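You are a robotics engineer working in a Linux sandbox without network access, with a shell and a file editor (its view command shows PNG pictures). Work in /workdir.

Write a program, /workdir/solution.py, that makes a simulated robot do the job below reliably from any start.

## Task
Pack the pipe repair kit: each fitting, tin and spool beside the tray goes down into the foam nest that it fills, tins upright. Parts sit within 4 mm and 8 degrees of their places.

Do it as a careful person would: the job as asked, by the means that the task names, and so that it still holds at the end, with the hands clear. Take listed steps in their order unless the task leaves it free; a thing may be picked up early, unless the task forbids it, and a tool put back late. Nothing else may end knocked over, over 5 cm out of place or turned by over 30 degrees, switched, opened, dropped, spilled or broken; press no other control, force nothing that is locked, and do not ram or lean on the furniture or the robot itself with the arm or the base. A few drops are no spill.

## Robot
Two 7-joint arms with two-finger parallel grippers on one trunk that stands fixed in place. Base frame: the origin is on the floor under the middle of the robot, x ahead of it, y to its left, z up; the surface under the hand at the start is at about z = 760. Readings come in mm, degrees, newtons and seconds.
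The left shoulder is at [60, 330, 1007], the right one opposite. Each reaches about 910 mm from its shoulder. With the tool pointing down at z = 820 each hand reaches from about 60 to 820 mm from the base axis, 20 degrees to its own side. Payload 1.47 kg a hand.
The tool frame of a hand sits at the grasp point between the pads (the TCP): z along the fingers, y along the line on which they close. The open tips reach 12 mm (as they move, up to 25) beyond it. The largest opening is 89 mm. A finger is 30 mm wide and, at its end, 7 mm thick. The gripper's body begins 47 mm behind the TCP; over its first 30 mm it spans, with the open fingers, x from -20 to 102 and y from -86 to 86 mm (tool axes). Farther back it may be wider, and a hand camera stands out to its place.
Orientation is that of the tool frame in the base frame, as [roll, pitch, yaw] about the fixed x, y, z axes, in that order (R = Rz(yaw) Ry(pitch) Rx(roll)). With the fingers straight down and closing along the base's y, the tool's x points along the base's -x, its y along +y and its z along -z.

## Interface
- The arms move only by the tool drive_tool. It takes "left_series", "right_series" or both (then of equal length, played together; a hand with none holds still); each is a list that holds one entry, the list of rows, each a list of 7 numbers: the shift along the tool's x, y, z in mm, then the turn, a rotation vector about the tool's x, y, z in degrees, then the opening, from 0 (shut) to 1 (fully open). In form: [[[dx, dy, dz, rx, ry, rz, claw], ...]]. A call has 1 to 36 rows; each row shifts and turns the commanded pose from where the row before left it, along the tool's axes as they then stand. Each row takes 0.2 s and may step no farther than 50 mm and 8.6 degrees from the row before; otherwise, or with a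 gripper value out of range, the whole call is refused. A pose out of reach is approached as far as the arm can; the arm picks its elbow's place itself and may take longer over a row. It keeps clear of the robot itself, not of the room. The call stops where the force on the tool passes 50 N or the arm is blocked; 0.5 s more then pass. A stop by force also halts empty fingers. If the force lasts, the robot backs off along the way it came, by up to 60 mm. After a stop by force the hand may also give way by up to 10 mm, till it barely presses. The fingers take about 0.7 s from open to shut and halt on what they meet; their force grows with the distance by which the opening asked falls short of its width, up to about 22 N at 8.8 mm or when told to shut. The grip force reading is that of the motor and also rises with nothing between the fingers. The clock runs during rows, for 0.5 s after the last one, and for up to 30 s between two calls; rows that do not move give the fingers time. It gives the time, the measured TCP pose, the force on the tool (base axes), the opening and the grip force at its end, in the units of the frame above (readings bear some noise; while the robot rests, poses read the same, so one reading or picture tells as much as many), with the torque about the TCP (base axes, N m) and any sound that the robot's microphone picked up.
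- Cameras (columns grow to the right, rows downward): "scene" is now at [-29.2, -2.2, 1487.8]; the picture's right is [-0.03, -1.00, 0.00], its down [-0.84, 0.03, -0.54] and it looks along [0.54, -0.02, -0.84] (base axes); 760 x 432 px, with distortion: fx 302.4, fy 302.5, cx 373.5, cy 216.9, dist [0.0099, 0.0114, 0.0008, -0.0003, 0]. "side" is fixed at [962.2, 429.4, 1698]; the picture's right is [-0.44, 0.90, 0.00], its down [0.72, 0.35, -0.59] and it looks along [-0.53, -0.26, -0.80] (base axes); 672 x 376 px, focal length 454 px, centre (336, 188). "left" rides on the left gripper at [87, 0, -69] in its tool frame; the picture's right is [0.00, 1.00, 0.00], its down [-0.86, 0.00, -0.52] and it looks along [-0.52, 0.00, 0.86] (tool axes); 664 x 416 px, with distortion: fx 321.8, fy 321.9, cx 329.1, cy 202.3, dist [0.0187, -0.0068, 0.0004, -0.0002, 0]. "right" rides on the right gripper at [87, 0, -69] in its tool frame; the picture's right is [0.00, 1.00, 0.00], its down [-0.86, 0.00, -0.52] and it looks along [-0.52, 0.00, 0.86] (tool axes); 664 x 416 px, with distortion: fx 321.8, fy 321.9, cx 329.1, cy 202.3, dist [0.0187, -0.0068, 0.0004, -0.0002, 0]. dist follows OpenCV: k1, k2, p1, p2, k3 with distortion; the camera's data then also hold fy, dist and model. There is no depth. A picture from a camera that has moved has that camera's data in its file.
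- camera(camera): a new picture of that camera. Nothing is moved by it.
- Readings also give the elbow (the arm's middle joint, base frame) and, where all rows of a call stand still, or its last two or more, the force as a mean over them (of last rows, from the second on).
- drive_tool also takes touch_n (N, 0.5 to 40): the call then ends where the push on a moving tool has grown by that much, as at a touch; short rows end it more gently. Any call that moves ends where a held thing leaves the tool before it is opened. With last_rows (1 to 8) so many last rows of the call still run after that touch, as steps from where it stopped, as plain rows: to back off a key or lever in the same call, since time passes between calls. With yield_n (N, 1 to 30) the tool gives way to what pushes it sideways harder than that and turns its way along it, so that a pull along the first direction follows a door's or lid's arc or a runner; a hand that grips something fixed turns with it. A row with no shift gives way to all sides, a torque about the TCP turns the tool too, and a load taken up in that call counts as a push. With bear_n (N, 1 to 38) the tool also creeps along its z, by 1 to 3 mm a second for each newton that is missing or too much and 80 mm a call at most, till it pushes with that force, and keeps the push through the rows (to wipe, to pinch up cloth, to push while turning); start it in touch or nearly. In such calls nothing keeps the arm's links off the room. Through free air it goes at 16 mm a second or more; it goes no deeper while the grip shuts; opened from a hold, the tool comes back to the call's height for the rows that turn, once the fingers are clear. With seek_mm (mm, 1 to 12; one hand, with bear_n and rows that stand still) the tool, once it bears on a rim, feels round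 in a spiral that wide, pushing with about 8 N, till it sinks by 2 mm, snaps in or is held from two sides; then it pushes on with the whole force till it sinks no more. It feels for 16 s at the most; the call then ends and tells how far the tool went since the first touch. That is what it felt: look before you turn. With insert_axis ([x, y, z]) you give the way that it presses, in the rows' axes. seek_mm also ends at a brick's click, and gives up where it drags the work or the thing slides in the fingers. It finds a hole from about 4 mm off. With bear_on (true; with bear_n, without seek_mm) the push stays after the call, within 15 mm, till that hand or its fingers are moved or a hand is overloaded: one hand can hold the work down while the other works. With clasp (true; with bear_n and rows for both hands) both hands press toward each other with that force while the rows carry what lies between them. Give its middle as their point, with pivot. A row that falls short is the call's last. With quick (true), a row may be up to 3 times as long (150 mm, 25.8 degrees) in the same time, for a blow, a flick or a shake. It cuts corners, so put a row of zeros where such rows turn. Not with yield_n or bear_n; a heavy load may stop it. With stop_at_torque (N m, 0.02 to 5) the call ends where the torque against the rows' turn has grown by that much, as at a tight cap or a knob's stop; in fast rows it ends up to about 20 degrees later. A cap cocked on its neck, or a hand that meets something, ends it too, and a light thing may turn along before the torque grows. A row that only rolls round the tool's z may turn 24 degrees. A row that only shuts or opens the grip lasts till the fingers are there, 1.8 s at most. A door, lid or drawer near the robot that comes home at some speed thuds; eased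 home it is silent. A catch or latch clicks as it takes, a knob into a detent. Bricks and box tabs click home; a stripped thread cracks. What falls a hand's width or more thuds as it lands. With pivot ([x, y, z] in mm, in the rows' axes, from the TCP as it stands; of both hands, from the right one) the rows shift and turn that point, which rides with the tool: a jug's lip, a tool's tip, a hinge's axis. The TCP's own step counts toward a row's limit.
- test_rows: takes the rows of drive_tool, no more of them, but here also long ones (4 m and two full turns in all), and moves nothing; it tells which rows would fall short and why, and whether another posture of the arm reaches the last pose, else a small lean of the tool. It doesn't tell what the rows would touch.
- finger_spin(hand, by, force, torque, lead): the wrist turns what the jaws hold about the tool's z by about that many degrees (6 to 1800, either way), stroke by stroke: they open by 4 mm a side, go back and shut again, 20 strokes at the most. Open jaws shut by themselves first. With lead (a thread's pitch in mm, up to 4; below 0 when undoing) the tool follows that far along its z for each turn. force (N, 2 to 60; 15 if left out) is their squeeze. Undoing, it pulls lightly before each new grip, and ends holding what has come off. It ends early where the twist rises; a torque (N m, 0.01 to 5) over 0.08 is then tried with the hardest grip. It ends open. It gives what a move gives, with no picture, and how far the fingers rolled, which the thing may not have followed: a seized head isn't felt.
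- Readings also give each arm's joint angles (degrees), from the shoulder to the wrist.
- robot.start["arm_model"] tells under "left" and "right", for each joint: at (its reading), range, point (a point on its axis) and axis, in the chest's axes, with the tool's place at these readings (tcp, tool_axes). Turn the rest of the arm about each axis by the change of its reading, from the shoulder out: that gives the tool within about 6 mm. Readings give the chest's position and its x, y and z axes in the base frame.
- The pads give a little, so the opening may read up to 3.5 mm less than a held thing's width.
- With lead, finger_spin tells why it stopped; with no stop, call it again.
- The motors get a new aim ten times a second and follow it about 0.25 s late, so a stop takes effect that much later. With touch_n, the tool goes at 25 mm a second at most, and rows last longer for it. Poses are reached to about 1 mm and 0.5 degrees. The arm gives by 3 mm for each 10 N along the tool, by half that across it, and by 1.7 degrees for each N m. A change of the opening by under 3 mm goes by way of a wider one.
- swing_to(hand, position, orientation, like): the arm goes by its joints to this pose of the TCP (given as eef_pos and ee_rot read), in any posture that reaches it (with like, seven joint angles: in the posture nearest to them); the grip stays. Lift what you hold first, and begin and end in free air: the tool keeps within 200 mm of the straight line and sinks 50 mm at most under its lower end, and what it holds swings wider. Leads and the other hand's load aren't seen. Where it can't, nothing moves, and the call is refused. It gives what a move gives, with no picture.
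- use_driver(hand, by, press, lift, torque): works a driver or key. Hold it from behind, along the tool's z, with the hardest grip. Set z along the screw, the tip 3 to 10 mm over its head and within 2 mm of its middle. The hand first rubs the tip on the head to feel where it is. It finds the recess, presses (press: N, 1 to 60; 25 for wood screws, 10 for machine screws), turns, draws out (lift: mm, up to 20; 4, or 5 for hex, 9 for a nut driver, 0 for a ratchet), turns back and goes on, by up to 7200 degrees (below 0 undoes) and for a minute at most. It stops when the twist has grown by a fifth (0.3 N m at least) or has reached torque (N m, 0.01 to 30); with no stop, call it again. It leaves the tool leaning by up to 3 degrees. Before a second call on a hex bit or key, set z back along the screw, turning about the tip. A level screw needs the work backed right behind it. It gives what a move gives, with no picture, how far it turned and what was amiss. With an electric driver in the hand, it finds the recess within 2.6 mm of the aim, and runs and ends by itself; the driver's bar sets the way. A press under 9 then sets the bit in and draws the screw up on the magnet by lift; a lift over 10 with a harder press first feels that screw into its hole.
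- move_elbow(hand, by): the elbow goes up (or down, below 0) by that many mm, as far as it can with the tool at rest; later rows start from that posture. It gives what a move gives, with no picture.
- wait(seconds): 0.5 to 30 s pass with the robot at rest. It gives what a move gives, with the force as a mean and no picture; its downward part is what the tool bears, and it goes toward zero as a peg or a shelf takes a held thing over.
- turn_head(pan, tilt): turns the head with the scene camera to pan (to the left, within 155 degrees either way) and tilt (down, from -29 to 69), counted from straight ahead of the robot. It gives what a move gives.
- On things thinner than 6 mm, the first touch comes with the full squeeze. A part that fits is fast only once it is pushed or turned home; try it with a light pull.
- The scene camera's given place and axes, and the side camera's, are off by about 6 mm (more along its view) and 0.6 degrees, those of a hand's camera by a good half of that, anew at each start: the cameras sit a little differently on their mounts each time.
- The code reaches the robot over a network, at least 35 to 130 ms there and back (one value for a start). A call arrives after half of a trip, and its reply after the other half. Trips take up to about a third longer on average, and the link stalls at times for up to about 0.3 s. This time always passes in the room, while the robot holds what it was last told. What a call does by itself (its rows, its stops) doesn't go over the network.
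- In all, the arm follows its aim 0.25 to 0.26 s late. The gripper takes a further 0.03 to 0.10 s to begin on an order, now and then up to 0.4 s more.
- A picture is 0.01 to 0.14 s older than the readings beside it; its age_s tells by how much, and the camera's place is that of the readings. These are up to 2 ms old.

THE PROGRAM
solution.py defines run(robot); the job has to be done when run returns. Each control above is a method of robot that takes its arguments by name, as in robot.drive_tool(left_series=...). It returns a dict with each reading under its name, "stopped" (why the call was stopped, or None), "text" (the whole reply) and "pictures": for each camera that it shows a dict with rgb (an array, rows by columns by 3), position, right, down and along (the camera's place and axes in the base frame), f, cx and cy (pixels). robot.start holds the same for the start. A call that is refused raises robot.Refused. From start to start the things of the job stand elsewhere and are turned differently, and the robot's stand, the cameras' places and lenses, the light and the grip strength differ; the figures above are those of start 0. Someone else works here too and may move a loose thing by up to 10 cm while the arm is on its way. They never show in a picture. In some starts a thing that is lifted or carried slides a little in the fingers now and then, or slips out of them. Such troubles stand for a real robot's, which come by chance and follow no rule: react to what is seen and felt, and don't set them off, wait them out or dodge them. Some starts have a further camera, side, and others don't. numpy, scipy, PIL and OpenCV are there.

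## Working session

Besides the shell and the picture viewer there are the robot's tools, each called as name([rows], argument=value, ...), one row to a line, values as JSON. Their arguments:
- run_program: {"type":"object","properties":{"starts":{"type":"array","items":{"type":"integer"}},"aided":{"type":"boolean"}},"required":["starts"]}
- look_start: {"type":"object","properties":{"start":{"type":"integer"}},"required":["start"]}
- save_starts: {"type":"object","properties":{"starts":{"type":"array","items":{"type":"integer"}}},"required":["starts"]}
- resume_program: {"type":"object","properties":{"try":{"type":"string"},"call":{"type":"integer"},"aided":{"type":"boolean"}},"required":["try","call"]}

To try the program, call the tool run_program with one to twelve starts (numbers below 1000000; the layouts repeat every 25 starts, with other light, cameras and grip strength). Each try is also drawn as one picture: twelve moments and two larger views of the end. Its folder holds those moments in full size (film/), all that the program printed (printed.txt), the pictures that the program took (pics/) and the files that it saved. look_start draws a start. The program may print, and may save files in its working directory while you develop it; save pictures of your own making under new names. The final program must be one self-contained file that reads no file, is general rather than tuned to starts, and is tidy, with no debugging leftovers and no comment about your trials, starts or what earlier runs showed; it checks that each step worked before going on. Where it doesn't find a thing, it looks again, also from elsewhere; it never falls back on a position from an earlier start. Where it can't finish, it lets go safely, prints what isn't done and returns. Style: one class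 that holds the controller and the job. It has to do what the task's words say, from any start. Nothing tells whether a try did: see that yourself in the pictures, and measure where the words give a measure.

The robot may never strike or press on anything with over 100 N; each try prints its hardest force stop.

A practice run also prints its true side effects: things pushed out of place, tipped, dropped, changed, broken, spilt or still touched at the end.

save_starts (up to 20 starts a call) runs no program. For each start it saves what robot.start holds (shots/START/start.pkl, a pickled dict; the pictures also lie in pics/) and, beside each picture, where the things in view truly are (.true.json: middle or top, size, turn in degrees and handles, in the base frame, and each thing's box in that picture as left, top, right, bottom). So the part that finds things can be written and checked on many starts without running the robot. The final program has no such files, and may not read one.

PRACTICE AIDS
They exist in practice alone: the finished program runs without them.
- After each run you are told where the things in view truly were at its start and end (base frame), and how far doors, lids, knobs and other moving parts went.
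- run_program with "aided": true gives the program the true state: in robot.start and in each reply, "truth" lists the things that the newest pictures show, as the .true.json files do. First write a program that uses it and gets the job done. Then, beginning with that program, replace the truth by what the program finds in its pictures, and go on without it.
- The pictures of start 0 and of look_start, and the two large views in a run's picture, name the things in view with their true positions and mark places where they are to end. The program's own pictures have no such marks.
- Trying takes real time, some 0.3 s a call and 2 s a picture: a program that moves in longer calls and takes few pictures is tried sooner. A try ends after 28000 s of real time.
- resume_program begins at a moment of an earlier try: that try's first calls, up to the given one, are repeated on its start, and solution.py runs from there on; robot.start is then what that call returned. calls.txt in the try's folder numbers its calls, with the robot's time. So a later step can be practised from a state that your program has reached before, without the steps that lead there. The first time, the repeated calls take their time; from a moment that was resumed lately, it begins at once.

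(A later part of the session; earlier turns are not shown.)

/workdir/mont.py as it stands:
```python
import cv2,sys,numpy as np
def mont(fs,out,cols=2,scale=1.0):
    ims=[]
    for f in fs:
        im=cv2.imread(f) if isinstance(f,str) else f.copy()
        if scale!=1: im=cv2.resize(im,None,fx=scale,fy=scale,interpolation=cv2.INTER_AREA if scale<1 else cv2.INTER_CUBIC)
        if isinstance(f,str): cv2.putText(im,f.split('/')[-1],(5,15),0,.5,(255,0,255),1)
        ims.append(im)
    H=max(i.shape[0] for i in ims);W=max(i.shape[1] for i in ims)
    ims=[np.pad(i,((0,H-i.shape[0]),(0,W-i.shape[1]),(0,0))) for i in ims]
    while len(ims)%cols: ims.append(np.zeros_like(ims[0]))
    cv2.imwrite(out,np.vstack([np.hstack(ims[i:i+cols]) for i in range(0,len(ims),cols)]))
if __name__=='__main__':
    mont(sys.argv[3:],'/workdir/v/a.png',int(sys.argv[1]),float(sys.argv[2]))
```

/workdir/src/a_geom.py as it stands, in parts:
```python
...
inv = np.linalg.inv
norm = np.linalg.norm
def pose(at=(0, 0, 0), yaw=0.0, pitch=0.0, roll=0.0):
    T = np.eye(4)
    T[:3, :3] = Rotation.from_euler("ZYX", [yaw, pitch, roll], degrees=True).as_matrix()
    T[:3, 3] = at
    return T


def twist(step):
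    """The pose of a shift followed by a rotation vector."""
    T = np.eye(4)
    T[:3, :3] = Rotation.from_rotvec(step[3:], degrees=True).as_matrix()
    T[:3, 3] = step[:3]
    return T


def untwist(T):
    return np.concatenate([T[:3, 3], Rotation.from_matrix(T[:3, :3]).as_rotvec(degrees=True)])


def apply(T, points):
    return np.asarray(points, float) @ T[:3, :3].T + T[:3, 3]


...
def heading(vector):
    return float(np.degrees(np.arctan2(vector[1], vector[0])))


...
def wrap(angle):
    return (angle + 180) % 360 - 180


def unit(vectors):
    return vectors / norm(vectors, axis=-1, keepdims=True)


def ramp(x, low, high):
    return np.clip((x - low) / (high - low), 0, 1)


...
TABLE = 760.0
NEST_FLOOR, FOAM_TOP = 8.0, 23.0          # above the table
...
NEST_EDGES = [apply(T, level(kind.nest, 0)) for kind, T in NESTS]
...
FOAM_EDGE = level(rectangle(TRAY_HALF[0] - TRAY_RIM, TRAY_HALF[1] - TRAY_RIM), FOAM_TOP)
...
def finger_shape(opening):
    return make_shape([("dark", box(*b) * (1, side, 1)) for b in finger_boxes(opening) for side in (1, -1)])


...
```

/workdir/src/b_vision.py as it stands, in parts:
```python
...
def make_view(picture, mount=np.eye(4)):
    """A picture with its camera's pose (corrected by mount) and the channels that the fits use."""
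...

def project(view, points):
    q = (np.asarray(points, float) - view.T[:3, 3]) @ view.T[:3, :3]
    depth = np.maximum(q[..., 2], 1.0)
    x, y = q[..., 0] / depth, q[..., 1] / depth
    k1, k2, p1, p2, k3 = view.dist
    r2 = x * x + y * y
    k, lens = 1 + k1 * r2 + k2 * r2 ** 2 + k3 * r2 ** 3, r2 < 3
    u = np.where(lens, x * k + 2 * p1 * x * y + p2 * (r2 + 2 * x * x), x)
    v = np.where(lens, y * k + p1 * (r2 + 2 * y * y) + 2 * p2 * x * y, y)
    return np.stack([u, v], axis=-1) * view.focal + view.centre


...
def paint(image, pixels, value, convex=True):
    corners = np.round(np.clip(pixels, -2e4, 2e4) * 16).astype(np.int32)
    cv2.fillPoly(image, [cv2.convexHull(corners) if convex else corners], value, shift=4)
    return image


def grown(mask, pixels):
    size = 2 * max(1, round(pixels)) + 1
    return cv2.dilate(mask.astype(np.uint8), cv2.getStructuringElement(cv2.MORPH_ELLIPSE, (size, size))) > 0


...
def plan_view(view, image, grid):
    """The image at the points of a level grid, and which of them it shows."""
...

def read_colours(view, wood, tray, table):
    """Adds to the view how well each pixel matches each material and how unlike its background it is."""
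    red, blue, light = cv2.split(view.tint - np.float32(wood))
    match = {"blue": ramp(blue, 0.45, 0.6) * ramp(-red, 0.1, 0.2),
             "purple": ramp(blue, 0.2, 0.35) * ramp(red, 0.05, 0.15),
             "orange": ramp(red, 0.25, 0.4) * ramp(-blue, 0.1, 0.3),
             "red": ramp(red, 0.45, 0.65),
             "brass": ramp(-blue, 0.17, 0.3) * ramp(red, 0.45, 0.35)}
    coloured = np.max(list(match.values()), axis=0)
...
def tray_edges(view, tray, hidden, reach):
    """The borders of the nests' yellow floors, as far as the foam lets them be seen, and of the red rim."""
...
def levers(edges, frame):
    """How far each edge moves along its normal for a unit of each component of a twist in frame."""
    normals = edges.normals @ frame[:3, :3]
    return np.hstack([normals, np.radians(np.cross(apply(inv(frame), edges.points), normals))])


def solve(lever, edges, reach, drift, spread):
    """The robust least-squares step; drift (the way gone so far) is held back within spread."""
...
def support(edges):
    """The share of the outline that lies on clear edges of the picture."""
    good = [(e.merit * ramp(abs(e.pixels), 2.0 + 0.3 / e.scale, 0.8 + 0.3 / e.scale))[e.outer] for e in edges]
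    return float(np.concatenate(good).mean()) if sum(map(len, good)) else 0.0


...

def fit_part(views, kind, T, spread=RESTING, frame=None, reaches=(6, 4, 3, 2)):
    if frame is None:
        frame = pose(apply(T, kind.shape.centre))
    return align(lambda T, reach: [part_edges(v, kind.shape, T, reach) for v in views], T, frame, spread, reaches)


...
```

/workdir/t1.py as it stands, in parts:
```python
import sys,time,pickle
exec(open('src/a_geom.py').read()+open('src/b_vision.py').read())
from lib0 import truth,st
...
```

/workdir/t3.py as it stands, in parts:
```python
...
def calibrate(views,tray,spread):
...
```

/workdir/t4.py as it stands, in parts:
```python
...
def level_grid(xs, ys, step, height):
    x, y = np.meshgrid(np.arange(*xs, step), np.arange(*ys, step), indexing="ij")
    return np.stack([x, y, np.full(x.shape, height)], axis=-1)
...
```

```bash
cd /workdir; python - <<'E'
s=open('src/b_vision.py').read()
# view construction with the hand
s=s.replace('''def project(view, points):''','''def add_hand(view, tool, opening):
    """Notes where the fingers are in a hand camera's view."""
    view.tool, view.fingers = tool, finger_shape(opening)
    mask = np.zeros(view.size, np.uint8)
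    for _, corners in view.fingers.solids:
        paint(mask, project(view, apply(tool, corners)), 1)
    view.finger_mask = grown(mask, 2)
    return view


def project(view, points):''',1)
s=s.replace('''def read_colours(''','''def level_grid(step, height):
    """Points over the space before the robot: x grows with the rows, y with the columns."""
    x, y = np.meshgrid(np.arange(0, 1100, step), np.arange(-900, 900, step), indexing="ij")
    return np.stack([x, y, np.full(x.shape, height)], axis=-1)


def locate_tray(views):
    """The tray's rough pose, from the pattern of yellow nests in dark foam; None if it isn't seen."""
    step, half = 4.0, 62
    grid = level_grid(step, TABLE + (NEST_FLOOR + FOAM_TOP) / 2)
    total, count = np.zeros((2, *grid.shape[:2]), np.float32)
    for view in views:
        yellow, seen = plan_view(view, ramp(-view.tint[..., 1], 0.1, 0.9), grid)
        total += seen * (yellow - 0.3)
        count += seen
    plan, best, tray = total / np.maximum(count, 1), 0.35, None
    for yaw in range(0, 360, 4):
        pattern = np.zeros((2 * half + 1, 2 * half + 1), np.uint8)
        for edge, value in [(FOAM_EDGE, 1)] + [(edge, 2) for edge in NEST_EDGES]:
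            paint(pattern, apply(pose(yaw=yaw), edge)[:, 1::-1] / step + half, value, convex=False)
        foam, floors = pattern == 1, pattern == 2
        match = cv2.matchTemplate(plan, np.float32(floors / floors.sum() - foam / foam.sum()), cv2.TM_CCORR)
        _, score, _, (column, row) = cv2.minMaxLoc(match)
        if score > best:
            best, tray = score, pose((*grid[row + half, column + half, :2], TABLE), yaw)
    return tray


def read_colours(''',1)
s=s.replace('''def fit_part(''','''def calibrate(views, tray):
    """Fits the tray's pose and the camera's offset on its mount to views from several sides."""
    mount, moved = np.eye(4), np.zeros(6)
    for reach in (10, 7, 5, 3, 2, 2):
        seen = [(view, tray_edges(view, tray, view.finger_mask, reach)) for view in views]
        seen = [(view, e) for view, e in seen if e is not None]
        lever = np.concatenate([np.hstack([levers(e, tray), -levers(e, view.T)]) for view, e in seen])
        step = solve(lever, [e for _, e in seen], reach, np.concatenate([moved, untwist(mount)]),
                     np.array([20, 20, 0.5, 0.05, 0.05, 5, 4, 4, 4, 0.4, 0.4, 0.4]))
        tray, moved, mount = tray @ twist(step[:6]), moved + step[:6], mount @ twist(step[6:])
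        for view in views:
            view.T = view.given @ mount
    return tray, mount, support([e for _, e in seen])


def fit_part(''',1)
open('src/b_vision.py','w').write(s)
E
cat > src/c_arm.py <<'E'
# ------------------------------------------------------------------ the arms

HANDS = ("left", "right")
SIDE = {"left": 1, "right": -1}
SHOULDER = {hand: np.array([60.0, 330.0 * SIDE[hand], 1007.0]) for hand in HANDS}
CAMERA, CAMERA_AXIS = np.array([87.0, 0.0, -69.0]), np.array([-0.516, 0.0, 0.856])
DOWN = pose(roll=180)
SWING_HEIGHT = TABLE + 165


def tool_pose(at, yaw, lean=0.0):
    """Fingers down, the camera on the side of yaw; with lean the fingers point toward that side."""
    return pose(at, yaw, -lean) @ DOWN


def viewpoint(target, yaw, lean, distance):
    """The tool pose from which the hand's camera looks at the target."""
    return tool_pose(target, yaw, lean) @ pose(-CAMERA - distance * CAMERA_AXIS)


def tool_yaw(tool):
    return heading(tool[:, 1]) + 90


def azimuth(hand, point):
    return heading(point - SHOULDER[hand])


def wrist_turn(hand, tool):
    return wrap(tool_yaw(tool) - azimuth(hand, tool[:3, 3]))


def in_reach(hand, tool):
    """Whether the wrist joint that carries the tool is neither too far from the shoulder nor too near."""
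    flange = apply(tool, (0, 0, -247)) - SHOULDER[hand]
    wrist = flange - 76 * unit(flange - (flange @ tool[:3, 2]) * tool[:3, 2])
    return 140 < norm(wrist) < 640 and abs(wrist_turn(hand, tool)) < (150 if norm(wrist) > 200 else 100)


def path(hand, start, goal, stride):
    """Poses on the straight way to the goal, along which the wrist stays clear of its stop."""
    turns = wrist_turn(hand, start), wrist_turn(hand, goal)
    leans = [pose(yaw=-tool_yaw(T)) @ pose(-T[:3, 3]) @ T for T in (start, goal)]
    bend = untwist(inv(leans[0]) @ leans[1])
    for count in range(1, 200):
        poses = [start]
        for t in np.arange(1, count + 1) / count:
            t = 0.5 * t + 0.5 * t * t * (3 - 2 * t)
            at = start[:3, 3] + t * (goal[:3, 3] - start[:3, 3])
            poses.append(pose(at, azimuth(hand, at) + turns[0] + t * (turns[1] - turns[0])) @ leans[0] @ twist(t * bend))
        steps = np.array([untwist(inv(a) @ b) for a, b in zip(poses, poses[1:])])
        if norm(steps[:, :3], axis=1).max() <= stride and norm(steps[:, 3:], axis=1).max() <= 8.4:
            break
    return list(steps)


E
cat > exp1.py <<'E'
class Packer:
    def __init__(self, robot):
        self.robot, self.reading = robot, robot.start
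        self.claw = {hand: 1.0 for hand in HANDS}
        self.mount = {hand: np.eye(4) for hand in HANDS}
    def tool(self, hand):
        return pose(self.reading[hand + "_eef_pos"], *self.reading[hand + "_ee_rot"][::-1])
    def drive(self, hand, steps, **limits):
        rows = [[*map(float, step), self.claw[hand]] for step in steps]
        for first in range(0, len(rows), 36):
            self.reading = self.robot.drive_tool(**{hand + "_series": [rows[first:first + 36]]}, **limits)
    def swing(self, hand, goal):
        side = SIDE[hand]
        like = [-side * azimuth(hand, goal[:3, 3]), 0, 0, 115, 0, 65, side * wrist_turn(hand, goal)]
        angles = Rotation.from_matrix(goal[:3, :3]).as_euler("xyz", degrees=True)
        t=self.reading['clock']
        try:
            self.reading = self.robot.swing_to(hand=hand, position=goal[:3, 3].tolist(), orientation=angles.tolist(), like=like)
        except self.robot.Refused as e:
            print('refused',e)
        print(hand,goal[:3,3].round(),in_reach(hand,goal),np.round(self.reading[hand+'_joint angles']).astype(int),'%.1f'%(self.reading['clock']-t),self.reading['stopped'])
    def look(self, hand):
        picture = self.robot.camera(camera=hand)["pictures"][hand]
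        LOG.append((hand,picture,dict(self.reading,pictures=None)))
        return add_hand(make_view(picture, self.mount[hand]), self.tool(hand), self.reading[hand + "_width"])
    def park(self,hand):
        self.swing(hand,tool_pose((300,520*SIDE[hand],1000),100*SIDE[hand]))
LOG=[]
def run(robot):
    import pickle
    p=Packer(robot)
    tray=locate_tray([make_view(q) for q in robot.start['pictures'].values()])
    p.park('right')
    for hand in HANDS:
        sg=SIDE[hand];c=tray[:3,3]
        p.claw[hand]=0.;p.drive(hand,[np.zeros(6)])
        views=[]
        for target,yaw,lean,d in [(c,-90*sg,30,340),(c,0,0,260),(c,0,30,350)]+[((c[0],sg*y,TABLE),90*sg,30,350) for y in (190,345,500)]:
            p.swing(hand,viewpoint(target,yaw,lean,d));views.append(p.look(hand))
        t2=locate_tray(views)
        tray,mount,q=calibrate(views,t2)
        print(untwist(t2).round(1),untwist(tray).round(2),untwist(mount).round(2),round(q,2))
        p.park(hand)
    pickle.dump(LOG,open('log.pkl','wb'))
E
cat src/a_geom.py src/b_vision.py src/c_arm.py exp1.py > solution.py
```

```text
(no output)
```

run_program(starts=[1,2,4], aided=true)

```text
start 1: the program ran to its end; ended at 40 s after 29 calls; force stops 0; side effects: none; picture: runs/006_start1/film.png
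truly, at the start (base frame, mm): cement tin middle [667.0, -285.0, 796.0], turned 127.0 degrees; primer tin middle [571.0, 444.0, 792.0], turned -3.0 degrees; slip coupling middle [326.0, 429.0, 787.0], turned 168.0 degrees; slip coupling middle [660.0, -178.0, 787.0], turned 126.0 degrees; slip coupling middle [575.0, -283.0, 787.0], turned 70.0 degrees; thread tape spool middle [449.0, 416.0, 771.0], turned -132.0 degrees; thread tape spool middle [413.0, -341.0, 771.0], turned 79.0 degrees; slip cross middle [476.0, -242.0, 777.0], turned -86.0 degrees; slip tee middle [279.0, 257.0, 777.0], turned 81.0 degrees; slip tee middle [363.0, -218.0, 777.0], turned -174.0 degrees; red-handled valve middle [264.0, -308.0, 790.0], turned 25.0 degrees; slip elbow middle [665.0, 145.0, 777.0], turned 11.0 degrees; slip elbow middle [307.0, 363.0, 777.0], turned -3.0 degrees; brass hex plug middle [528.0, 350.0, 775.0], turned 166.0 degrees; brass hex plug middle [661.0, 320.0, 775.0], turned 148.0 degrees; pipe end cap middle [284.0, 135.0, 773.0], turned -37.0 degrees
truly, at the end (base frame, mm): cement tin middle [667.0, -285.0, 796.0], turned 127.0 degrees; primer tin middle [571.0, 444.0, 792.0], turned -3.0 degrees; slip coupling middle [326.0, 429.0, 787.0], turned 168.0 degrees; slip coupling middle [660.0, -178.0, 787.0], turned 126.0 degrees; slip coupling middle [575.0, -283.0, 787.0], turned 70.0 degrees; thread tape spool middle [449.0, 416.0, 771.0], turned -132.0 degrees; thread tape spool middle [413.0, -341.0, 771.0], turned 79.0 degrees; slip cross middle [476.0, -242.0, 777.0], turned -86.0 degrees; slip tee middle [279.0, 257.0, 777.0], turned 81.0 degrees; slip tee middle [363.0, -218.0, 777.0], turned -174.0 degrees; red-handled valve middle [264.0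, -308.0, 790.0], turned 25.0 degrees; slip elbow middle [665.0, 145.0, 777.0], turned 11.0 degrees; slip elbow middle [307.0, 363.0, 777.0], turned -3.0 degrees; brass hex plug middle [528.0, 350.0, 775.0], turned 166.0 degrees; brass hex plug middle [661.0, 320.0, 775.0], turned 148.0 degrees; pipe end cap middle [284.0, 135.0, 773.0], turned -37.0 degrees
right [ 300. -520. 1000.] True [-39 -34   0 142   0  72  61] 5.5 None
left [468. 106. 997.] True [ 41  -9 -22 127  30  56 -88] 2.0 None
left [515.  72. 914.] True [ 30  13   0 110   0  57  30] 3.2 None
left [ 434.   72. 1007.] True [ 30 -20  10 139 -25  39  57] 1.6 None
left [ 468.  156. 1007.] True [ 44   6  -9 104 -23  88 130] 2.3 None
left [ 468.  311. 1007.] True [ -8  -8  24 121 -26  77 114] 2.0 None
left [ 468.  466. 1007.] True [-33 -14  27 128 -27  63  95] 1.5 None
[468.  72. 760.   0.   0.   0.] [ 4.7037e+02  7.1690e+01  7.5970e+02 -4.0000e-02 -1.0000e-02 -2.4000e-01] [ 0.71 -1.35  3.97 -0.02 -0.11  0.24] 0.68
left [ 300.  520. 1000.] True [-38 -34   0 142   0  72  61] 2.5 None
right [470.  37. 996.] True [ 12   3  22 116  32  48 -75] 3.5 None
right [518.  72. 913.] True [40 29  2 86 -1 64 42] 3.2 None
right [ 436.   72. 1006.] True [ 55   2  -1 115 -33  49  73] 1.5 None
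right [ 470. -156. 1007.] True [ 46   7 -10 104 -23  88 130] 2.0 None
right [ 470. -311. 1007.] True [ -6  -8  23 121 -26  77 115] 1.9 None
right [ 470. -466. 1007.] True [-34 -13  27 128 -27  63  96] 2.2 None
[472.  72. 760.   0.   0.   0.] [ 4.7035e+02  7.1170e+01  7.6032e+02  0.0000e+00 -2.0000e-02 -4.0000e-02] [ 2.3   3.54  3.61 -0.11 -0.33  0.03] 0.62
right [ 300. -520. 1000.] True [-38 -34   0 142   0  72  62] 2.7 None

start 2: the program ran to its end; ended at 40 s after 29 calls; force stops 0; side effects: none; picture: runs/006_start2/film.png
truly, at the start (base frame, mm): cement tin middle [502.0, -390.0, 796.0], turned -53.0 degrees; primer tin middle [630.0, 366.0, 792.0], turned -16.0 degrees; slip coupling middle [639.0, 254.0, 787.0], turned 11.0 degrees; slip coupling middle [604.0, -500.0, 787.0], turned -66.0 degrees; slip coupling middle [553.0, -285.0, 787.0], turned -79.0 degrees; thread tape spool middle [310.0, 361.0, 771.0], turned 118.0 degrees; thread tape spool middle [362.0, -442.0, 771.0], turned 132.0 degrees; slip cross middle [611.0, -376.0, 777.0], turned 39.0 degrees; slip tee middle [397.0, 251.0, 777.0], turned -34.0 degrees; slip tee middle [389.0, -340.0, 777.0], turned -151.0 degrees; red-handled valve middle [239.0, -326.0, 790.0], turned -116.0 degrees; slip elbow middle [670.0, 70.0, 777.0], turned 11.0 degrees; slip elbow middle [285.0, 239.0, 777.0], turned -105.0 degrees; brass hex plug middle [283.0, 91.0, 775.0], turned -157.0 degrees; brass hex plug middle [563.0, 259.0, 775.0], turned 117.0 degrees; pipe end cap middle [473.0, 248.0, 773.0], turned -89.0 degrees
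truly, at the end (base frame, mm): cement tin middle [502.0, -390.0, 796.0], turned -53.0 degrees; primer tin middle [630.0, 366.0, 792.0], turned -16.0 degrees; slip coupling middle [639.0, 254.0, 787.0], turned 11.0 degrees; slip coupling middle [604.0, -500.0, 787.0], turned -66.0 degrees; slip coupling middle [553.0, -285.0, 787.0], turned -79.0 degrees; thread tape spool middle [310.0, 361.0, 771.0], turned 118.0 degrees; thread tape spool middle [362.0, -442.0, 771.0], turned 132.0 degrees; slip cross middle [611.0, -376.0, 777.0], turned 39.0 degrees; slip tee middle [397.0, 251.0, 777.0], turned -34.0 degrees; slip tee middle [389.0, -340.0, 777.0], turned -151.0 degrees; red-handled valve middle [239.0, -326.0, 790.0], turned -116.0 degrees; slip elbow middle [670.0, 70.0, 777.0], turned 11.0 degrees; slip elbow middle [285.0, 239.0, 777.0], turned -105.0 degrees; brass hex plug middle [283.0, 91.0, 775.0], turned -157.0 degrees; brass hex plug middle [563.0, 259.0, 775.0], turned 117.0 degrees; pipe end cap middle [473.0, 248.0, 773.0], turned -89.0 degrees
right [ 300. -520. 1000.] True [-38 -34   0 142   0  72  61] 5.4 None
left [468.   6. 997.] True [ 56  -2 -26 120  33  50 -79] 1.9 None
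left [515. -28. 914.] True [38 23  0 95  0 62 38] 3.2 None
left [ 434.  -28. 1007.] True [ 31  -5  20 124 -31  46  70] 1.7 None
left [ 468.  156. 1007.] True [ 43   6  -7 104 -23  88 130] 2.1 None
left [ 468.  311. 1007.] True [ -7  -8  23 121 -26  77 115] 1.9 None
left [ 468.  466. 1007.] True [-34 -14  27 128 -26  63  95] 1.5 None
[468. -28. 760.   0.   0.   0.] [ 4.7033e+02 -2.8270e+01  7.5998e+02  3.0000e-02 -1.0000e-02 -8.0000e-02] [ 1.52  0.98  3.61  0.16 -0.31  0.05] 0.69
left [ 300.  520. 1000.] True [-38 -34   0 142   0  72  62] 2.5 None
right [470. -63. 996.] True [ 53  -6 -29 124  31  53 -84] 3.6 None
right [517. -28. 914.] True [ 34  18  -1 103   0  59  33] 3.2 None
right [ 436.  -28. 1006.] True [ 22 -14  23 133 -24  41  60] 1.5 None
right [ 470. -156. 1007.] True [ 43   7  -8 103 -23  88 130] 2.3 None
right [ 470. -311. 1007.] True [ -6  -8  22 121 -26  77 115] 1.9 None
right [ 470. -466. 1007.] True [-33 -13  27 127 -27  63  96] 1.4 None
[472. -24. 760.   0.   0.   0.] [ 4.6996e+02 -2.8150e+01  7.5984e+02 -0.0000e+00 -3.0000e-02 -1.0000e-02] [ 0.43  1.03  9.23 -0.22  0.31 -0.19] 0.65
right [ 300. -520. 1000.] True [-38 -34   0 142   0  72  61] 2.7 None

start 4: the program ran to its end; ended at 43 s after 29 calls; force stops 0; side effects: none; picture: runs/006_start4/film.png
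truly, at the start (base frame, mm): cement tin middle [634.0, -153.0, 796.0], turned -9.0 degrees; primer tin middle [642.0, 403.0, 792.0], turned -106.0 degrees; slip coupling middle [651.0, 307.0, 787.0], turned -98.0 degrees; slip coupling middle [640.0, 94.0, 787.0], turned -6.0 degrees; slip coupling middle [413.0, -369.0, 787.0], turned 4.0 degrees; thread tape spool middle [502.0, 497.0, 771.0], turned 3.0 degrees; thread tape spool middle [343.0, -318.0, 771.0], turned 69.0 degrees; slip cross middle [496.0, -211.0, 777.0], turned -121.0 degrees; slip tee middle [372.0, 407.0, 777.0], turned 174.0 degrees; slip tee middle [343.0, -214.0, 777.0], turned 176.0 degrees; red-handled valve middle [279.0, -110.0, 790.0], turned -111.0 degrees; slip elbow middle [506.0, 413.0, 777.0], turned 90.0 degrees; slip elbow middle [280.0, 310.0, 777.0], turned -93.0 degrees; brass hex plug middle [266.0, 185.0, 775.0], turned 56.0 degrees; brass hex plug middle [411.0, 487.0, 775.0], turned -176.0 degrees; pipe end cap middle [328.0, 519.0, 773.0], turned -159.0 degrees
truly, at the end (base frame, mm): cement tin middle [634.0, -153.0, 796.0], turned -9.0 degrees; primer tin middle [642.0, 403.0, 792.0], turned -106.0 degrees; slip coupling middle [651.0, 307.0, 787.0], turned -98.0 degrees; slip coupling middle [640.0, 94.0, 787.0], turned -6.0 degrees; slip coupling middle [413.0, -369.0, 787.0], turned 4.0 degrees; thread tape spool middle [502.0, 497.0, 771.0], turned 3.0 degrees; thread tape spool middle [343.0, -318.0, 771.0], turned 69.0 degrees; slip cross middle [496.0, -211.0, 777.0], turned -121.0 degrees; slip tee middle [372.0, 407.0, 777.0], turned 174.0 degrees; slip tee middle [343.0, -214.0, 777.0], turned 176.0 degrees; red-handled valve middle [279.0, -110.0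, 790.0], turned -111.0 degrees; slip elbow middle [506.0, 413.0, 777.0], turned 90.0 degrees; slip elbow middle [280.0, 310.0, 777.0], turned -93.0 degrees; brass hex plug middle [266.0, 185.0, 775.0], turned 56.0 degrees; brass hex plug middle [411.0, 487.0, 775.0], turned -176.0 degrees; pipe end cap middle [328.0, 519.0, 773.0], turned -159.0 degrees
right [ 300. -520. 1000.] True [-38 -34  -1 142   0  72  62] 5.5 None
left [468. 154. 997.] True [ 38 -12 -26 128  28  59 -92] 1.9 None
left [515. 120. 914.] True [ 29   9  -5 115   1  56  24] 3.4 None
left [ 434.  120. 1007.] True [ 32 -26   4 145 -25  38  52] 1.8 None
left [ 468.  156. 1007.] True [ 40   6  -5 104 -23  88 130] 2.6 None
left [ 468.  311. 1007.] True [ -7  -8  23 122 -26  77 115] 2.1 None
left [ 468.  466. 1007.] True [-34 -14  27 128 -27  63  95] 1.8 None
[468. 120. 760.   0.   0.   0.] [ 4.6950e+02  1.2112e+02  7.6004e+02 -2.0000e-02 -1.0000e-02 -2.0000e-02] [ 1.82 -0.29  7.37 -0.43  0.03 -0.09] 0.7
left [ 300.  520. 1000.] True [-38 -34   0 142   0  72  62] 2.7 None
right [470.  87. 997.] True [ 25   8  14 110  30  46 -69] 3.5 None
right [517. 121. 914.] True [45 37  0 74  0 70 44] 3.3 None
right [ 435.  121. 1007.] True [ 60  10  -2 106 -32  52  75] 1.7 None
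right [ 470. -156. 1007.] True [ 50   7 -15 104 -22  88 130] 2.1 None
right [ 470. -311. 1007.] True [ -7  -8  24 121 -26  77 115] 2.1 None
right [ 470. -466. 1007.] True [-33 -13  27 128 -27  63  96] 2.4 None
[472. 124. 760.   0.   0.   0.] [ 4.6954e+02  1.2171e+02  7.5984e+02 -2.0000e-02 -0.0000e+00  9.0000e-02] [ 0.11  3.77 -2.84 -0.11  0.02 -0.24] 0.68
right [ 300. -520. 1000.] True [-38 -34   0 142   0  72  62] 2.8 None
```

```bash
ls /workdir/runs
```

```text
003_start0
004_start0
005_start0
006_start1
006_start2
006_start4
```

run_program(starts=[7,10,13,16,19,23], aided=false)

```text
start 7: the program ran to its end; ended at 42 s after 29 calls; force stops 0; side effects: none; picture: runs/007_start7/film.png
truly, at the start (base frame, mm): cement tin middle [575.0, -372.0, 796.0], turned 141.0 degrees; primer tin middle [479.0, 396.0, 792.0], turned -116.0 degrees; slip coupling middle [657.0, 93.0, 787.0], turned 114.0 degrees; slip coupling middle [590.0, -286.0, 787.0], turned 69.0 degrees; slip coupling middle [502.0, -365.0, 787.0], turned -111.0 degrees; thread tape spool middle [364.0, 415.0, 771.0], turned -66.0 degrees; thread tape spool middle [434.0, -474.0, 771.0], turned 14.0 degrees; slip cross middle [498.0, -248.0, 777.0], turned 109.0 degrees; slip tee middle [366.0, 318.0, 777.0], turned -84.0 degrees; slip tee middle [389.0, -265.0, 777.0], turned -15.0 degrees; red-handled valve middle [299.0, -341.0, 790.0], turned -94.0 degrees; slip elbow middle [500.0, 284.0, 777.0], turned -170.0 degrees; slip elbow middle [269.0, 321.0, 777.0], turned -19.0 degrees; brass hex plug middle [281.0, 146.0, 775.0], turned 173.0 degrees; brass hex plug middle [575.0, 333.0, 775.0], turned -69.0 degrees; pipe end cap middle [251.0, 228.0, 773.0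], turned -175.0 degrees
truly, at the end (base frame, mm): cement tin middle [575.0, -372.0, 796.0], turned 141.0 degrees; primer tin middle [479.0, 396.0, 792.0], turned -116.0 degrees; slip coupling middle [657.0, 93.0, 787.0], turned 114.0 degrees; slip coupling middle [590.0, -286.0, 787.0], turned 69.0 degrees; slip coupling middle [502.0, -365.0, 787.0], turned -111.0 degrees; thread tape spool middle [364.0, 415.0, 771.0], turned -66.0 degrees; thread tape spool middle [434.0, -474.0, 771.0], turned 14.0 degrees; slip cross middle [498.0, -248.0, 777.0], turned 109.0 degrees; slip tee middle [366.0, 318.0, 777.0], turned -84.0 degrees; slip tee middle [389.0, -265.0, 777.0], turned -15.0 degrees; red-handled valve middle [299.0, -341.0, 790.0], turned -94.0 degrees; slip elbow middle [500.0, 284.0, 777.0], turned -170.0 degrees; slip elbow middle [269.0, 321.0, 777.0], turned -19.0 degrees; brass hex plug middle [281.0, 146.0, 775.0], turned 173.0 degrees; brass hex plug middle [575.0, 333.0, 775.0], turned -69.0 degrees; pipe end cap middle [251.0, 228.0, 773.0], turned -175.0 degrees
right [ 300. -520. 1000.] True [-38 -34   0 142   0  72  62] 5.3 None
left [472.  54. 997.] True [ 50  -5 -26 123  32  53 -84] 2.1 None
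left [519.  20. 914.] True [ 34  19   0 102   0  60  34] 3.3 None
left [ 438.   20. 1007.] True [ 21 -13  24 131 -24  41  61] 1.6 None
left [ 472.  156. 1007.] True [ 44   7  -8 103 -23  88 130] 2.2 None
left [ 472.  311. 1007.] True [ -6  -8  23 121 -26  77 115] 2.0 None
left [ 472.  466. 1007.] True [-33 -13  27 127 -27  63  95] 2.3 None
[468.  20. 760.   0.   0.   0.] [ 4.6960e+02  2.1750e+01  7.6013e+02 -0.0000e+00 -0.0000e+00 -8.0000e-02] [-4.07  2.1  -1.61  0.06  0.13  0.11] 0.69
left [ 300.  520. 1000.] True [-38 -34   0 142   0  72  62] 2.7 None
right [470. -13. 997.] True [ 49  -2 -20 121  34  50 -80] 3.6 None
right [517.  22. 914.] True [37 23  0 96  0 62 38] 3.2 None
right [ 435.   22. 1007.] True [ 22  -6  28 125 -28  44  68] 1.5 None
right [ 470. -156. 1007.] True [ 42   7  -7 104 -23  88 130] 2.2 None
right [ 470. -311. 1007.] True [ -6  -8  23 121 -26  77 115] 2.0 None
right [ 470. -466. 1007.] True [-33 -13  26 128 -27  63  95] 2.2 None
[468.  20. 760.   0.   0.   0.] [ 4.6998e+02  2.1410e+01  7.6033e+02  1.0000e-02 -1.0000e-02 -1.2000e-01] [-0.82  0.16  1.68 -0.01  0.14 -0.31] 0.67
right [ 300. -520. 1000.] True [-39 -34   0 142   0  72  62] 3.1 None

start 10: the program ran to its end; ended at 41 s after 29 calls; force stops 0; side effects: none; picture: runs/007_start10/film.png
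truly, at the start (base frame, mm): cement tin middle [656.0, -406.0, 796.0], turned -112.0 degrees; primer tin middle [543.0, 461.0, 792.0], turned 39.0 degrees; slip coupling middle [661.0, 70.0, 787.0], turned 8.0 degrees; slip coupling middle [634.0, -171.0, 787.0], turned 174.0 degrees; slip coupling middle [388.0, -254.0, 787.0], turned 32.0 degrees; thread tape spool middle [332.0, 438.0, 771.0], turned -138.0 degrees; thread tape spool middle [405.0, -448.0, 771.0], turned -140.0 degrees; slip cross middle [477.0, -213.0, 777.0], turned -83.0 degrees; slip tee middle [551.0, 354.0, 777.0], turned 30.0 degrees; slip tee middle [517.0, -391.0, 777.0], turned 150.0 degrees; red-handled valve middle [305.0, -228.0, 790.0], turned -44.0 degrees; slip elbow middle [657.0, 382.0, 777.0], turned -147.0 degrees; slip elbow middle [278.0, 312.0, 777.0], turned 96.0 degrees; brass hex plug middle [364.0, 337.0, 775.0], turned 23.0 degrees; brass hex plug middle [624.0, 480.0, 775.0], turned 177.0 degrees; pipe end cap middle [288.0, 162.0, 773.0], turned -42.0 degrees
truly, at the end (base frame, mm): cement tin middle [656.0, -406.0, 796.0], turned -112.0 degrees; primer tin middle [543.0, 461.0, 792.0], turned 39.0 degrees; slip coupling middle [661.0, 70.0, 787.0], turned 8.0 degrees; slip coupling middle [634.0, -171.0, 787.0], turned 174.0 degrees; slip coupling middle [388.0, -254.0, 787.0], turned 32.0 degrees; thread tape spool middle [332.0, 438.0, 771.0], turned -138.0 degrees; thread tape spool middle [405.0, -448.0, 771.0], turned -140.0 degrees; slip cross middle [477.0, -213.0, 777.0], turned -83.0 degrees; slip tee middle [551.0, 354.0, 777.0], turned 30.0 degrees; slip tee middle [517.0, -391.0, 777.0], turned 150.0 degrees; red-handled valve middle [305.0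, -228.0, 790.0], turned -44.0 degrees; slip elbow middle [657.0, 382.0, 777.0], turned -147.0 degrees; slip elbow middle [278.0, 312.0, 777.0], turned 96.0 degrees; brass hex plug middle [364.0, 337.0, 775.0], turned 23.0 degrees; brass hex plug middle [624.0, 480.0, 775.0], turned 177.0 degrees; pipe end cap middle [288.0, 162.0, 773.0], turned -42.0 degrees
right [ 300. -520. 1000.] True [-38 -34   0 142   0  72  62] 5.2 None
left [468. 106. 997.] True [ 42  -9 -23 127  30  56 -88] 1.8 None
left [515.  72. 914.] True [ 32  13  -3 110   1  58  29] 3.3 None
left [ 434.   72. 1007.] True [ 30 -20  11 139 -25  40  57] 1.6 None
left [ 468.  156. 1007.] True [ 37   7  -1 104 -24  88 131] 2.4 None
left [ 468.  311. 1007.] True [ -7  -8  24 121 -26  77 115] 1.9 None
left [ 468.  466. 1007.] True [-33 -13  27 128 -27  63  96] 2.3 None
[468.  72. 760.   0.   0.   0.] [ 4.7006e+02  7.1260e+01  7.6032e+02  1.0000e-02  0.0000e+00 -1.8000e-01] [ 1.9   0.97  2.69  0.02 -0.08  0.5 ] 0.67
left [ 300.  520. 1000.] True [-38 -34   0 142   0  72  62] 2.7 None
right [470.  37. 997.] True [ 13   3  22 116  32  48 -75] 3.4 None
right [517.  71. 914.] True [40 29  2 86 -1 65 42] 3.3 None
right [ 436.   71. 1007.] True [ 55   2   0 115 -33  49  74] 1.6 None
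right [ 470. -156. 1007.] True [ 45   6 -10 104 -23  88 130] 2.0 None
right [ 470. -311. 1007.] True [ -5  -8  22 121 -26  77 115] 2.0 None
right [ 470. -466. 1007.] True [-33 -13  27 128 -27  63  95] 1.5 None
[468.  72. 760.   0.   0.   0.] [ 4.6975e+02  7.1570e+01  7.6013e+02 -1.0000e-02  1.0000e-02 -9.0000e-02] [-0.69  1.83 -1.27  0.14 -0.25  0.16] 0.64
right [ 300. -520. 1000.] True [-38 -34   0 142   0  72  62] 2.8 None

start 13: the program ran to its end; ended at 38 s after 29 calls; force stops 0; side effects: none; picture: runs/007_start13/film.png
truly, at the start (base frame, mm): cement tin middle [548.0, -394.0, 796.0], turned -68.0 degrees; primer tin middle [644.0, 446.0, 792.0], turned -101.0 degrees; slip coupling middle [559.0, 327.0, 787.0], turned 3.0 degrees; slip coupling middle [573.0, -289.0, 787.0], turned 15.0 degrees; slip coupling middle [665.0, -6.0, 787.0], turned 54.0 degrees; thread tape spool middle [491.0, 456.0, 771.0], turned 11.0 degrees; thread tape spool middle [475.0, -240.0, 771.0], turned -141.0 degrees; slip cross middle [344.0, -361.0, 777.0], turned 62.0 degrees; slip tee middle [384.0, 350.0, 777.0], turned 67.0 degrees; slip tee middle [288.0, -221.0, 777.0], turned -156.0 degrees; red-handled valve middle [582.0, -212.0, 790.0], turned 32.0 degrees; slip elbow middle [371.0, 472.0, 777.0], turned 169.0 degrees; slip elbow middle [279.0, 150.0, 777.0], turned -100.0 degrees; brass hex plug middle [619.0, 359.0, 775.0], turned 77.0 degrees; brass hex plug middle [669.0, 157.0, 775.0], turned -6.0 degrees; pipe end cap middle [295.0, 305.0, 773.0], turned 173.0 degrees
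truly, at the end (base frame, mm): cement tin middle [548.0, -394.0, 796.0], turned -68.0 degrees; primer tin middle [644.0, 446.0, 792.0], turned -101.0 degrees; slip coupling middle [559.0, 327.0, 787.0], turned 3.0 degrees; slip coupling middle [573.0, -289.0, 787.0], turned 15.0 degrees; slip coupling middle [665.0, -6.0, 787.0], turned 54.0 degrees; thread tape spool middle [491.0, 456.0, 771.0], turned 11.0 degrees; thread tape spool middle [475.0, -240.0, 771.0], turned -141.0 degrees; slip cross middle [344.0, -361.0, 777.0], turned 62.0 degrees; slip tee middle [384.0, 350.0, 777.0], turned 67.0 degrees; slip tee middle [288.0, -221.0, 777.0], turned -156.0 degrees; red-handled valve middle [582.0, -212.0, 790.0], turned 32.0 degrees; slip elbow middle [371.0, 472.0, 777.0], turned 169.0 degrees; slip elbow middle [279.0, 150.0, 777.0], turned -100.0 degrees; brass hex plug middle [619.0, 359.0, 775.0], turned 77.0 degrees; brass hex plug middle [669.0, 157.0, 775.0], turned -6.0 degrees; pipe end cap middle [295.0, 305.0, 773.0], turned 173.0 degrees
right [ 300. -520. 1000.] True [-38 -34   0 142   0  72  62] 5.3 None
left [464. 102. 997.] True [ 40 -10 -21 128  31  55 -88] 2.1 None
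left [511.  68. 914.] True [ 33  13  -3 110   1  57  30] 3.1 None
left [ 430.   68. 1007.] True [ 27 -20  14 139 -23  40  57] 1.5 None
left [ 464.  156. 1007.] True [ 44   6  -8 105 -23  88 130] 2.3 None
left [ 464.  311. 1007.] True [ -7  -9  24 123 -26  76 115] 1.8 None
left [ 464.  466. 1007.] True [-33 -14  26 128 -26  63  94] 1.4 None
[472.  72. 760.   0.   0.   0.] [ 4.7008e+02  7.1250e+01  7.6017e+02 -2.0000e-02 -2.0000e-02 -1.5000e-01] [ 0.81  4.    8.79 -0.21  0.05 -0.46] 0.67
left [ 300.  520. 1000.] True [-39 -34   1 142   0  72  61] 2.4 None
right [470.  37. 997.] True [ 12   3  22 116  32  48 -74] 3.4 None
right [517.  71. 914.] True [40 29  1 86 -1 65 42] 3.1 None
right [ 436.   71. 1007.] True [ 56   2  -1 115 -32  49  73] 1.5 None
right [ 470. -156. 1007.] True [ 46   7 -11 104 -23  88 130] 1.9 None
right [ 470. -311. 1007.] True [ -6  -8  23 121 -26  77 115] 2.0 None
right [ 470. -466. 1007.] True [-33 -13  27 127 -27  63  96] 1.6 None
[468.  72. 760.   0.   0.   0.] [ 4.7021e+02  7.1630e+01  7.6026e+02 -1.0000e-02 -2.0000e-02 -6.0000e-02] [-1.12 -1.84  5.79 -0.46 -0.01 -0.06] 0.65
right [ 300. -520. 1000.] True [-38 -34   0 142   0  72  62] 2.4 None

start 16: the program ran to its end; ended at 40 s after 29 calls; force stops 0; side effects: none; picture: runs/007_start16/film.png
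truly, at the start (base frame, mm): cement tin middle [583.0, -437.0, 796.0], turned 155.0 degrees; primer tin middle [634.0, 368.0, 792.0], turned -113.0 degrees; slip coupling middle [549.0, 265.0, 787.0], turned -119.0 degrees; slip coupling middle [669.0, -141.0, 787.0], turned 153.0 degrees; slip coupling middle [647.0, 25.0, 787.0], turned -4.0 degrees; thread tape spool middle [385.0, 349.0, 771.0], turned -81.0 degrees; thread tape spool middle [407.0, -526.0, 771.0], turned 25.0 degrees; slip cross middle [540.0, -323.0, 777.0], turned -68.0 degrees; slip tee middle [288.0, 249.0, 777.0], turned 175.0 degrees; slip tee middle [374.0, -311.0, 777.0], turned -29.0 degrees; red-handled valve middle [269.0, -224.0, 790.0], turned 127.0 degrees; slip elbow middle [465.0, 257.0, 777.0], turned -6.0 degrees; slip elbow middle [393.0, 233.0, 777.0], turned 90.0 degrees; brass hex plug middle [281.0, 108.0, 775.0], turned -63.0 degrees; brass hex plug middle [271.0, 369.0, 775.0], turned -106.0 degrees; pipe end cap middle [277.0, 40.0, 773.0], turned -21.0 degrees
truly, at the end (base frame, mm): cement tin middle [583.0, -437.0, 796.0], turned 155.0 degrees; primer tin middle [634.0, 368.0, 792.0], turned -113.0 degrees; slip coupling middle [549.0, 265.0, 787.0], turned -119.0 degrees; slip coupling middle [669.0, -141.0, 787.0], turned 153.0 degrees; slip coupling middle [647.0, 25.0, 787.0], turned -4.0 degrees; thread tape spool middle [385.0, 349.0, 771.0], turned -81.0 degrees; thread tape spool middle [407.0, -526.0, 771.0], turned 25.0 degrees; slip cross middle [540.0, -323.0, 777.0], turned -68.0 degrees; slip tee middle [288.0, 249.0, 777.0], turned 175.0 degrees; slip tee middle [374.0, -311.0, 777.0], turned -29.0 degrees; red-handled valve middle [269.0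, -224.0, 790.0], turned 127.0 degrees; slip elbow middle [465.0, 257.0, 777.0], turned -6.0 degrees; slip elbow middle [393.0, 233.0, 777.0], turned 90.0 degrees; brass hex plug middle [281.0, 108.0, 775.0], turned -63.0 degrees; brass hex plug middle [271.0, 369.0, 775.0], turned -106.0 degrees; pipe end cap middle [277.0, 40.0, 773.0], turned -21.0 degrees
right [ 300. -520. 1000.] True [-39 -34   0 142   0  72  62] 5.3 None
left [468.   6. 997.] True [ 39  -1  -9 120  34  51 -80] 2.2 None
left [515. -28. 914.] True [38 24  1 95  0 62 38] 3.2 None
left [ 434.  -28. 1007.] True [ 26  -5  25 124 -30  45  70] 1.5 None
left [ 468.  156. 1007.] True [ 44   6  -8 104 -23  88 130] 2.2 None
left [ 468.  311. 1007.] True [ -6  -8  23 122 -26  77 115] 1.9 None
left [ 468.  466. 1007.] True [-33 -14  27 128 -27  63  95] 1.4 None
[472. -24. 760.   0.   0.   0.] [ 4.6982e+02 -2.8270e+01  7.6026e+02 -0.0000e+00 -1.0000e-02 -9.0000e-02] [ 5.55  0.52  0.15 -0.13 -0.01 -0.26] 0.68
left [ 300.  520. 1000.] True [-39 -34   0 142   0  72  61] 2.6 None
right [470. -63. 997.] True [ 50  -6 -26 124  31  53 -84] 3.6 None
right [517. -28. 914.] True [ 34  18  -1 104   1  59  33] 3.2 None
right [ 436.  -28. 1007.] True [ 21 -14  23 132 -24  41  60] 1.5 None
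right [ 470. -156. 1007.] True [ 43   7  -8 104 -23  88 130] 2.3 None
right [ 470. -311. 1007.] True [ -6  -8  22 121 -26  77 115] 2.0 None
right [ 470. -466. 1007.] True [-34 -13  27 128 -27  63  95] 1.6 None
[468. -28. 760.   0.   0.   0.] [ 4.6953e+02 -2.8570e+01  7.6028e+02  1.0000e-02 -1.0000e-02  4.0000e-02] [-1.1  -2.47 -7.71 -0.23  0.41  0.31] 0.61
right [ 300. -520. 1000.] True [-38 -34   0 142   0  72  62] 2.4 None

start 19: the program ran to its end; ended at 39 s after 29 calls; force stops 0; side effects: none; picture: runs/007_start19/film.png
truly, at the start (base frame, mm): cement tin middle [587.0, -382.0, 796.0], turned -123.0 degrees; primer tin middle [590.0, 349.0, 792.0], turned 84.0 degrees; slip coupling middle [549.0, 421.0, 787.0], turned 29.0 degrees; slip coupling middle [470.0, -349.0, 787.0], turned 127.0 degrees; slip coupling middle [554.0, -296.0, 787.0], turned 152.0 degrees; thread tape spool middle [496.0, 330.0, 771.0], turned -92.0 degrees; thread tape spool middle [397.0, -205.0, 771.0], turned -163.0 degrees; slip cross middle [561.0, -204.0, 777.0], turned -7.0 degrees; slip tee middle [388.0, 364.0, 777.0], turned -127.0 degrees; slip tee middle [665.0, -156.0, 777.0], turned 150.0 degrees; red-handled valve middle [342.0, -328.0, 790.0], turned -85.0 degrees; slip elbow middle [296.0, 417.0, 777.0], turned 98.0 degrees; slip elbow middle [272.0, 277.0, 777.0], turned 42.0 degrees; brass hex plug middle [364.0, 458.0, 775.0], turned -78.0 degrees; brass hex plug middle [272.0, 201.0, 775.0], turned 111.0 degrees; pipe end cap middle [285.0, 19.0, 773.0], turned -171.0 degrees
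truly, at the end (base frame, mm): cement tin middle [587.0, -382.0, 796.0], turned -123.0 degrees; primer tin middle [590.0, 349.0, 792.0], turned 84.0 degrees; slip coupling middle [549.0, 421.0, 787.0], turned 29.0 degrees; slip coupling middle [470.0, -349.0, 787.0], turned 127.0 degrees; slip coupling middle [554.0, -296.0, 787.0], turned 152.0 degrees; thread tape spool middle [496.0, 330.0, 771.0], turned -92.0 degrees; thread tape spool middle [397.0, -205.0, 771.0], turned -163.0 degrees; slip cross middle [561.0, -204.0, 777.0], turned -7.0 degrees; slip tee middle [388.0, 364.0, 777.0], turned -127.0 degrees; slip tee middle [665.0, -156.0, 777.0], turned 150.0 degrees; red-handled valve middle [342.0, -328.0, 790.0], turned -85.0 degrees; slip elbow middle [296.0, 417.0, 777.0], turned 98.0 degrees; slip elbow middle [272.0, 277.0, 777.0], turned 42.0 degrees; brass hex plug middle [364.0, 458.0, 775.0], turned -78.0 degrees; brass hex plug middle [272.0, 201.0, 775.0], turned 111.0 degrees; pipe end cap middle [285.0, 19.0, 773.0], turned -171.0 degrees
right [ 300. -520. 1000.] True [-39 -34   0 142   0  72  61] 5.2 None
left [468. 106. 997.] True [ 43  -9 -24 127  30  55 -88] 2.0 None
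left [515.  72. 914.] True [ 30  13  -1 110   0  57  29] 3.1 None
left [ 434.   72. 1007.] True [ 30 -20  10 139 -25  40  57] 1.5 None
left [ 468.  156. 1007.] True [ 44   6  -9 104 -23  88 130] 2.3 None
left [ 468.  311. 1007.] True [ -7  -8  23 122 -26  77 115] 1.9 None
left [ 468.  466. 1007.] True [-33 -14  27 128 -27  63  95] 1.6 None
[472.  72. 760.   0.   0.   0.] [ 4.7119e+02  7.1770e+01  7.6048e+02  3.0000e-02 -2.0000e-02 -1.4000e-01] [ 1.49 -0.42 -2.42 -0.46 -0.53 -0.14] 0.61
left [ 300.  520. 1000.] True [-39 -34   0 142   0  72  62] 2.3 None
right [471.  37. 997.] True [ 12   3  22 116  32  48 -74] 3.4 None
right [518.  72. 914.] True [40 30  1 85 -1 65 42] 3.2 None
right [ 437.   72. 1007.] True [ 56   2  -1 115 -33  49  73] 1.5 None
right [ 471. -156. 1007.] True [ 46   7 -11 104 -23  88 130] 2.1 None
right [ 471. -311. 1007.] True [ -5  -8  22 121 -26  77 115] 1.9 None
right [ 471. -466. 1007.] True [-34 -13  27 127 -27  63  95] 1.4 None
[468.  76. 760.   0.   0.   0.] [ 4.6997e+02  7.1700e+01  7.6043e+02  1.0000e-02 -2.0000e-02  1.1000e-01] [ 3.46  0.6   5.51 -0.1   0.22  0.28] 0.63
right [ 300. -520. 1000.] True [-38 -34   0 142   0  72  62] 3.1 None

start 23: the program ran to its end; ended at 41 s after 29 calls; force stops 0; side effects: none; picture: runs/007_start23/film.png
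truly, at the start (base frame, mm): cement tin middle [576.0, -246.0, 796.0], turned -159.0 degrees; primer tin middle [615.0, 497.0, 792.0], turned 38.0 degrees; slip coupling middle [650.0, 301.0, 787.0], turned -13.0 degrees; slip coupling middle [601.0, -336.0, 787.0], turned -165.0 degrees; slip coupling middle [573.0, -137.0, 787.0], turned 158.0 degrees; thread tape spool middle [542.0, 407.0, 771.0], turned -116.0 degrees; thread tape spool middle [345.0, -338.0, 771.0], turned -105.0 degrees; slip cross middle [456.0, -185.0, 777.0], turned 153.0 degrees; slip tee middle [411.0, 397.0, 777.0], turned 7.0 degrees; slip tee middle [502.0, -381.0, 777.0], turned -5.0 degrees; red-handled valve middle [263.0, -214.0, 790.0], turned -101.0 degrees; slip elbow middle [353.0, 481.0, 777.0], turned 74.0 degrees; slip elbow middle [261.0, 434.0, 777.0], turned -158.0 degrees; brass hex plug middle [280.0, 4.0, 775.0], turned 72.0 degrees; brass hex plug middle [280.0, 522.0, 775.0], turned -105.0 degrees; pipe end cap middle [301.0, 329.0, 773.0], turned 78.0 degrees
truly, at the end (base frame, mm): cement tin middle [576.0, -246.0, 796.0], turned -159.0 degrees; primer tin middle [615.0, 497.0, 792.0], turned 38.0 degrees; slip coupling middle [650.0, 301.0, 787.0], turned -13.0 degrees; slip coupling middle [601.0, -336.0, 787.0], turned -165.0 degrees; slip coupling middle [573.0, -137.0, 787.0], turned 158.0 degrees; thread tape spool middle [542.0, 407.0, 771.0], turned -116.0 degrees; thread tape spool middle [345.0, -338.0, 771.0], turned -105.0 degrees; slip cross middle [456.0, -185.0, 777.0], turned 153.0 degrees; slip tee middle [411.0, 397.0, 777.0], turned 7.0 degrees; slip tee middle [502.0, -381.0, 777.0], turned -5.0 degrees; red-handled valve middle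 [263.0, -214.0, 790.0], turned -101.0 degrees; slip elbow middle [353.0, 481.0, 777.0], turned 74.0 degrees; slip elbow middle [261.0, 434.0, 777.0], turned -158.0 degrees; brass hex plug middle [280.0, 4.0, 775.0], turned 72.0 degrees; brass hex plug middle [280.0, 522.0, 775.0], turned -105.0 degrees; pipe end cap middle [301.0, 329.0, 773.0], turned 78.0 degrees
right [ 300. -520. 1000.] True [-38 -34   0 142   0  72  61] 5.4 None
left [472. 154. 997.] True [ 38 -11 -26 128  29  59 -92] 2.0 None
left [519. 120. 914.] True [ 24  10   1 114   0  56  25] 3.1 None
left [ 438.  120. 1007.] True [ 31 -25   3 144 -24  38  51] 1.8 None
left [ 472.  156. 1007.] True [ 40   7  -4 103 -23  88 130] 2.4 None
left [ 472.  311. 1007.] True [ -6  -8  23 121 -26  77 115] 1.9 None
left [ 472.  466. 1007.] True [-33 -13  27 127 -27  63  96] 2.1 None
[468. 120. 760.   0.   0.   0.] [ 4.6956e+02  1.2128e+02  7.6036e+02 -2.0000e-02 -1.0000e-02 -1.2000e-01] [ 0.97 -1.41  0.39  0.13  0.08 -0.06] 0.66
left [ 300.  520. 1000.] True [-39 -34   0 142   0  72  61] 3.2 None
right [470.  87. 997.] True [ 27   8  13 110  29  46 -68] 3.3 None
right [517. 121. 914.] True [45 37  0 74  0 69 45] 3.0 None
right [ 435.  121. 1007.] True [ 60  10  -3 106 -32  52  75] 1.5 None
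right [ 470. -156. 1007.] True [ 50   7 -15 104 -22  88 130] 2.0 None
right [ 470. -311. 1007.] True [ -6  -8  23 121 -26  77 115] 1.9 None
right [ 470. -466. 1007.] True [-34 -13  27 128 -27  63  95] 1.4 None
[468. 120. 760.   0.   0.   0.] [ 4.6960e+02  1.2105e+02  7.6006e+02  1.0000e-02 -1.0000e-02  1.8000e-01] [-2.3   1.08 -3.05  0.26  0.29 -0.15] 0.61
right [ 300. -520. 1000.] True [-38 -34   0 142   0  72  61] 2.3 None
```

```bash
cd /workdir; python - <<'E'
import pickle,glob
from mont import mont
ims=[]
for r in ['006_start2','006_start4','007_start16','007_start19']:
    L=pickle.load(open(f'runs/{r}/log.pkl','rb'))
    ims+=[L[i][1]['rgb'][:,:,::-1] for i in (3,5,10)]
mont(ims,'v/a.png',3,.8)
E
```

```text
(no output)
```

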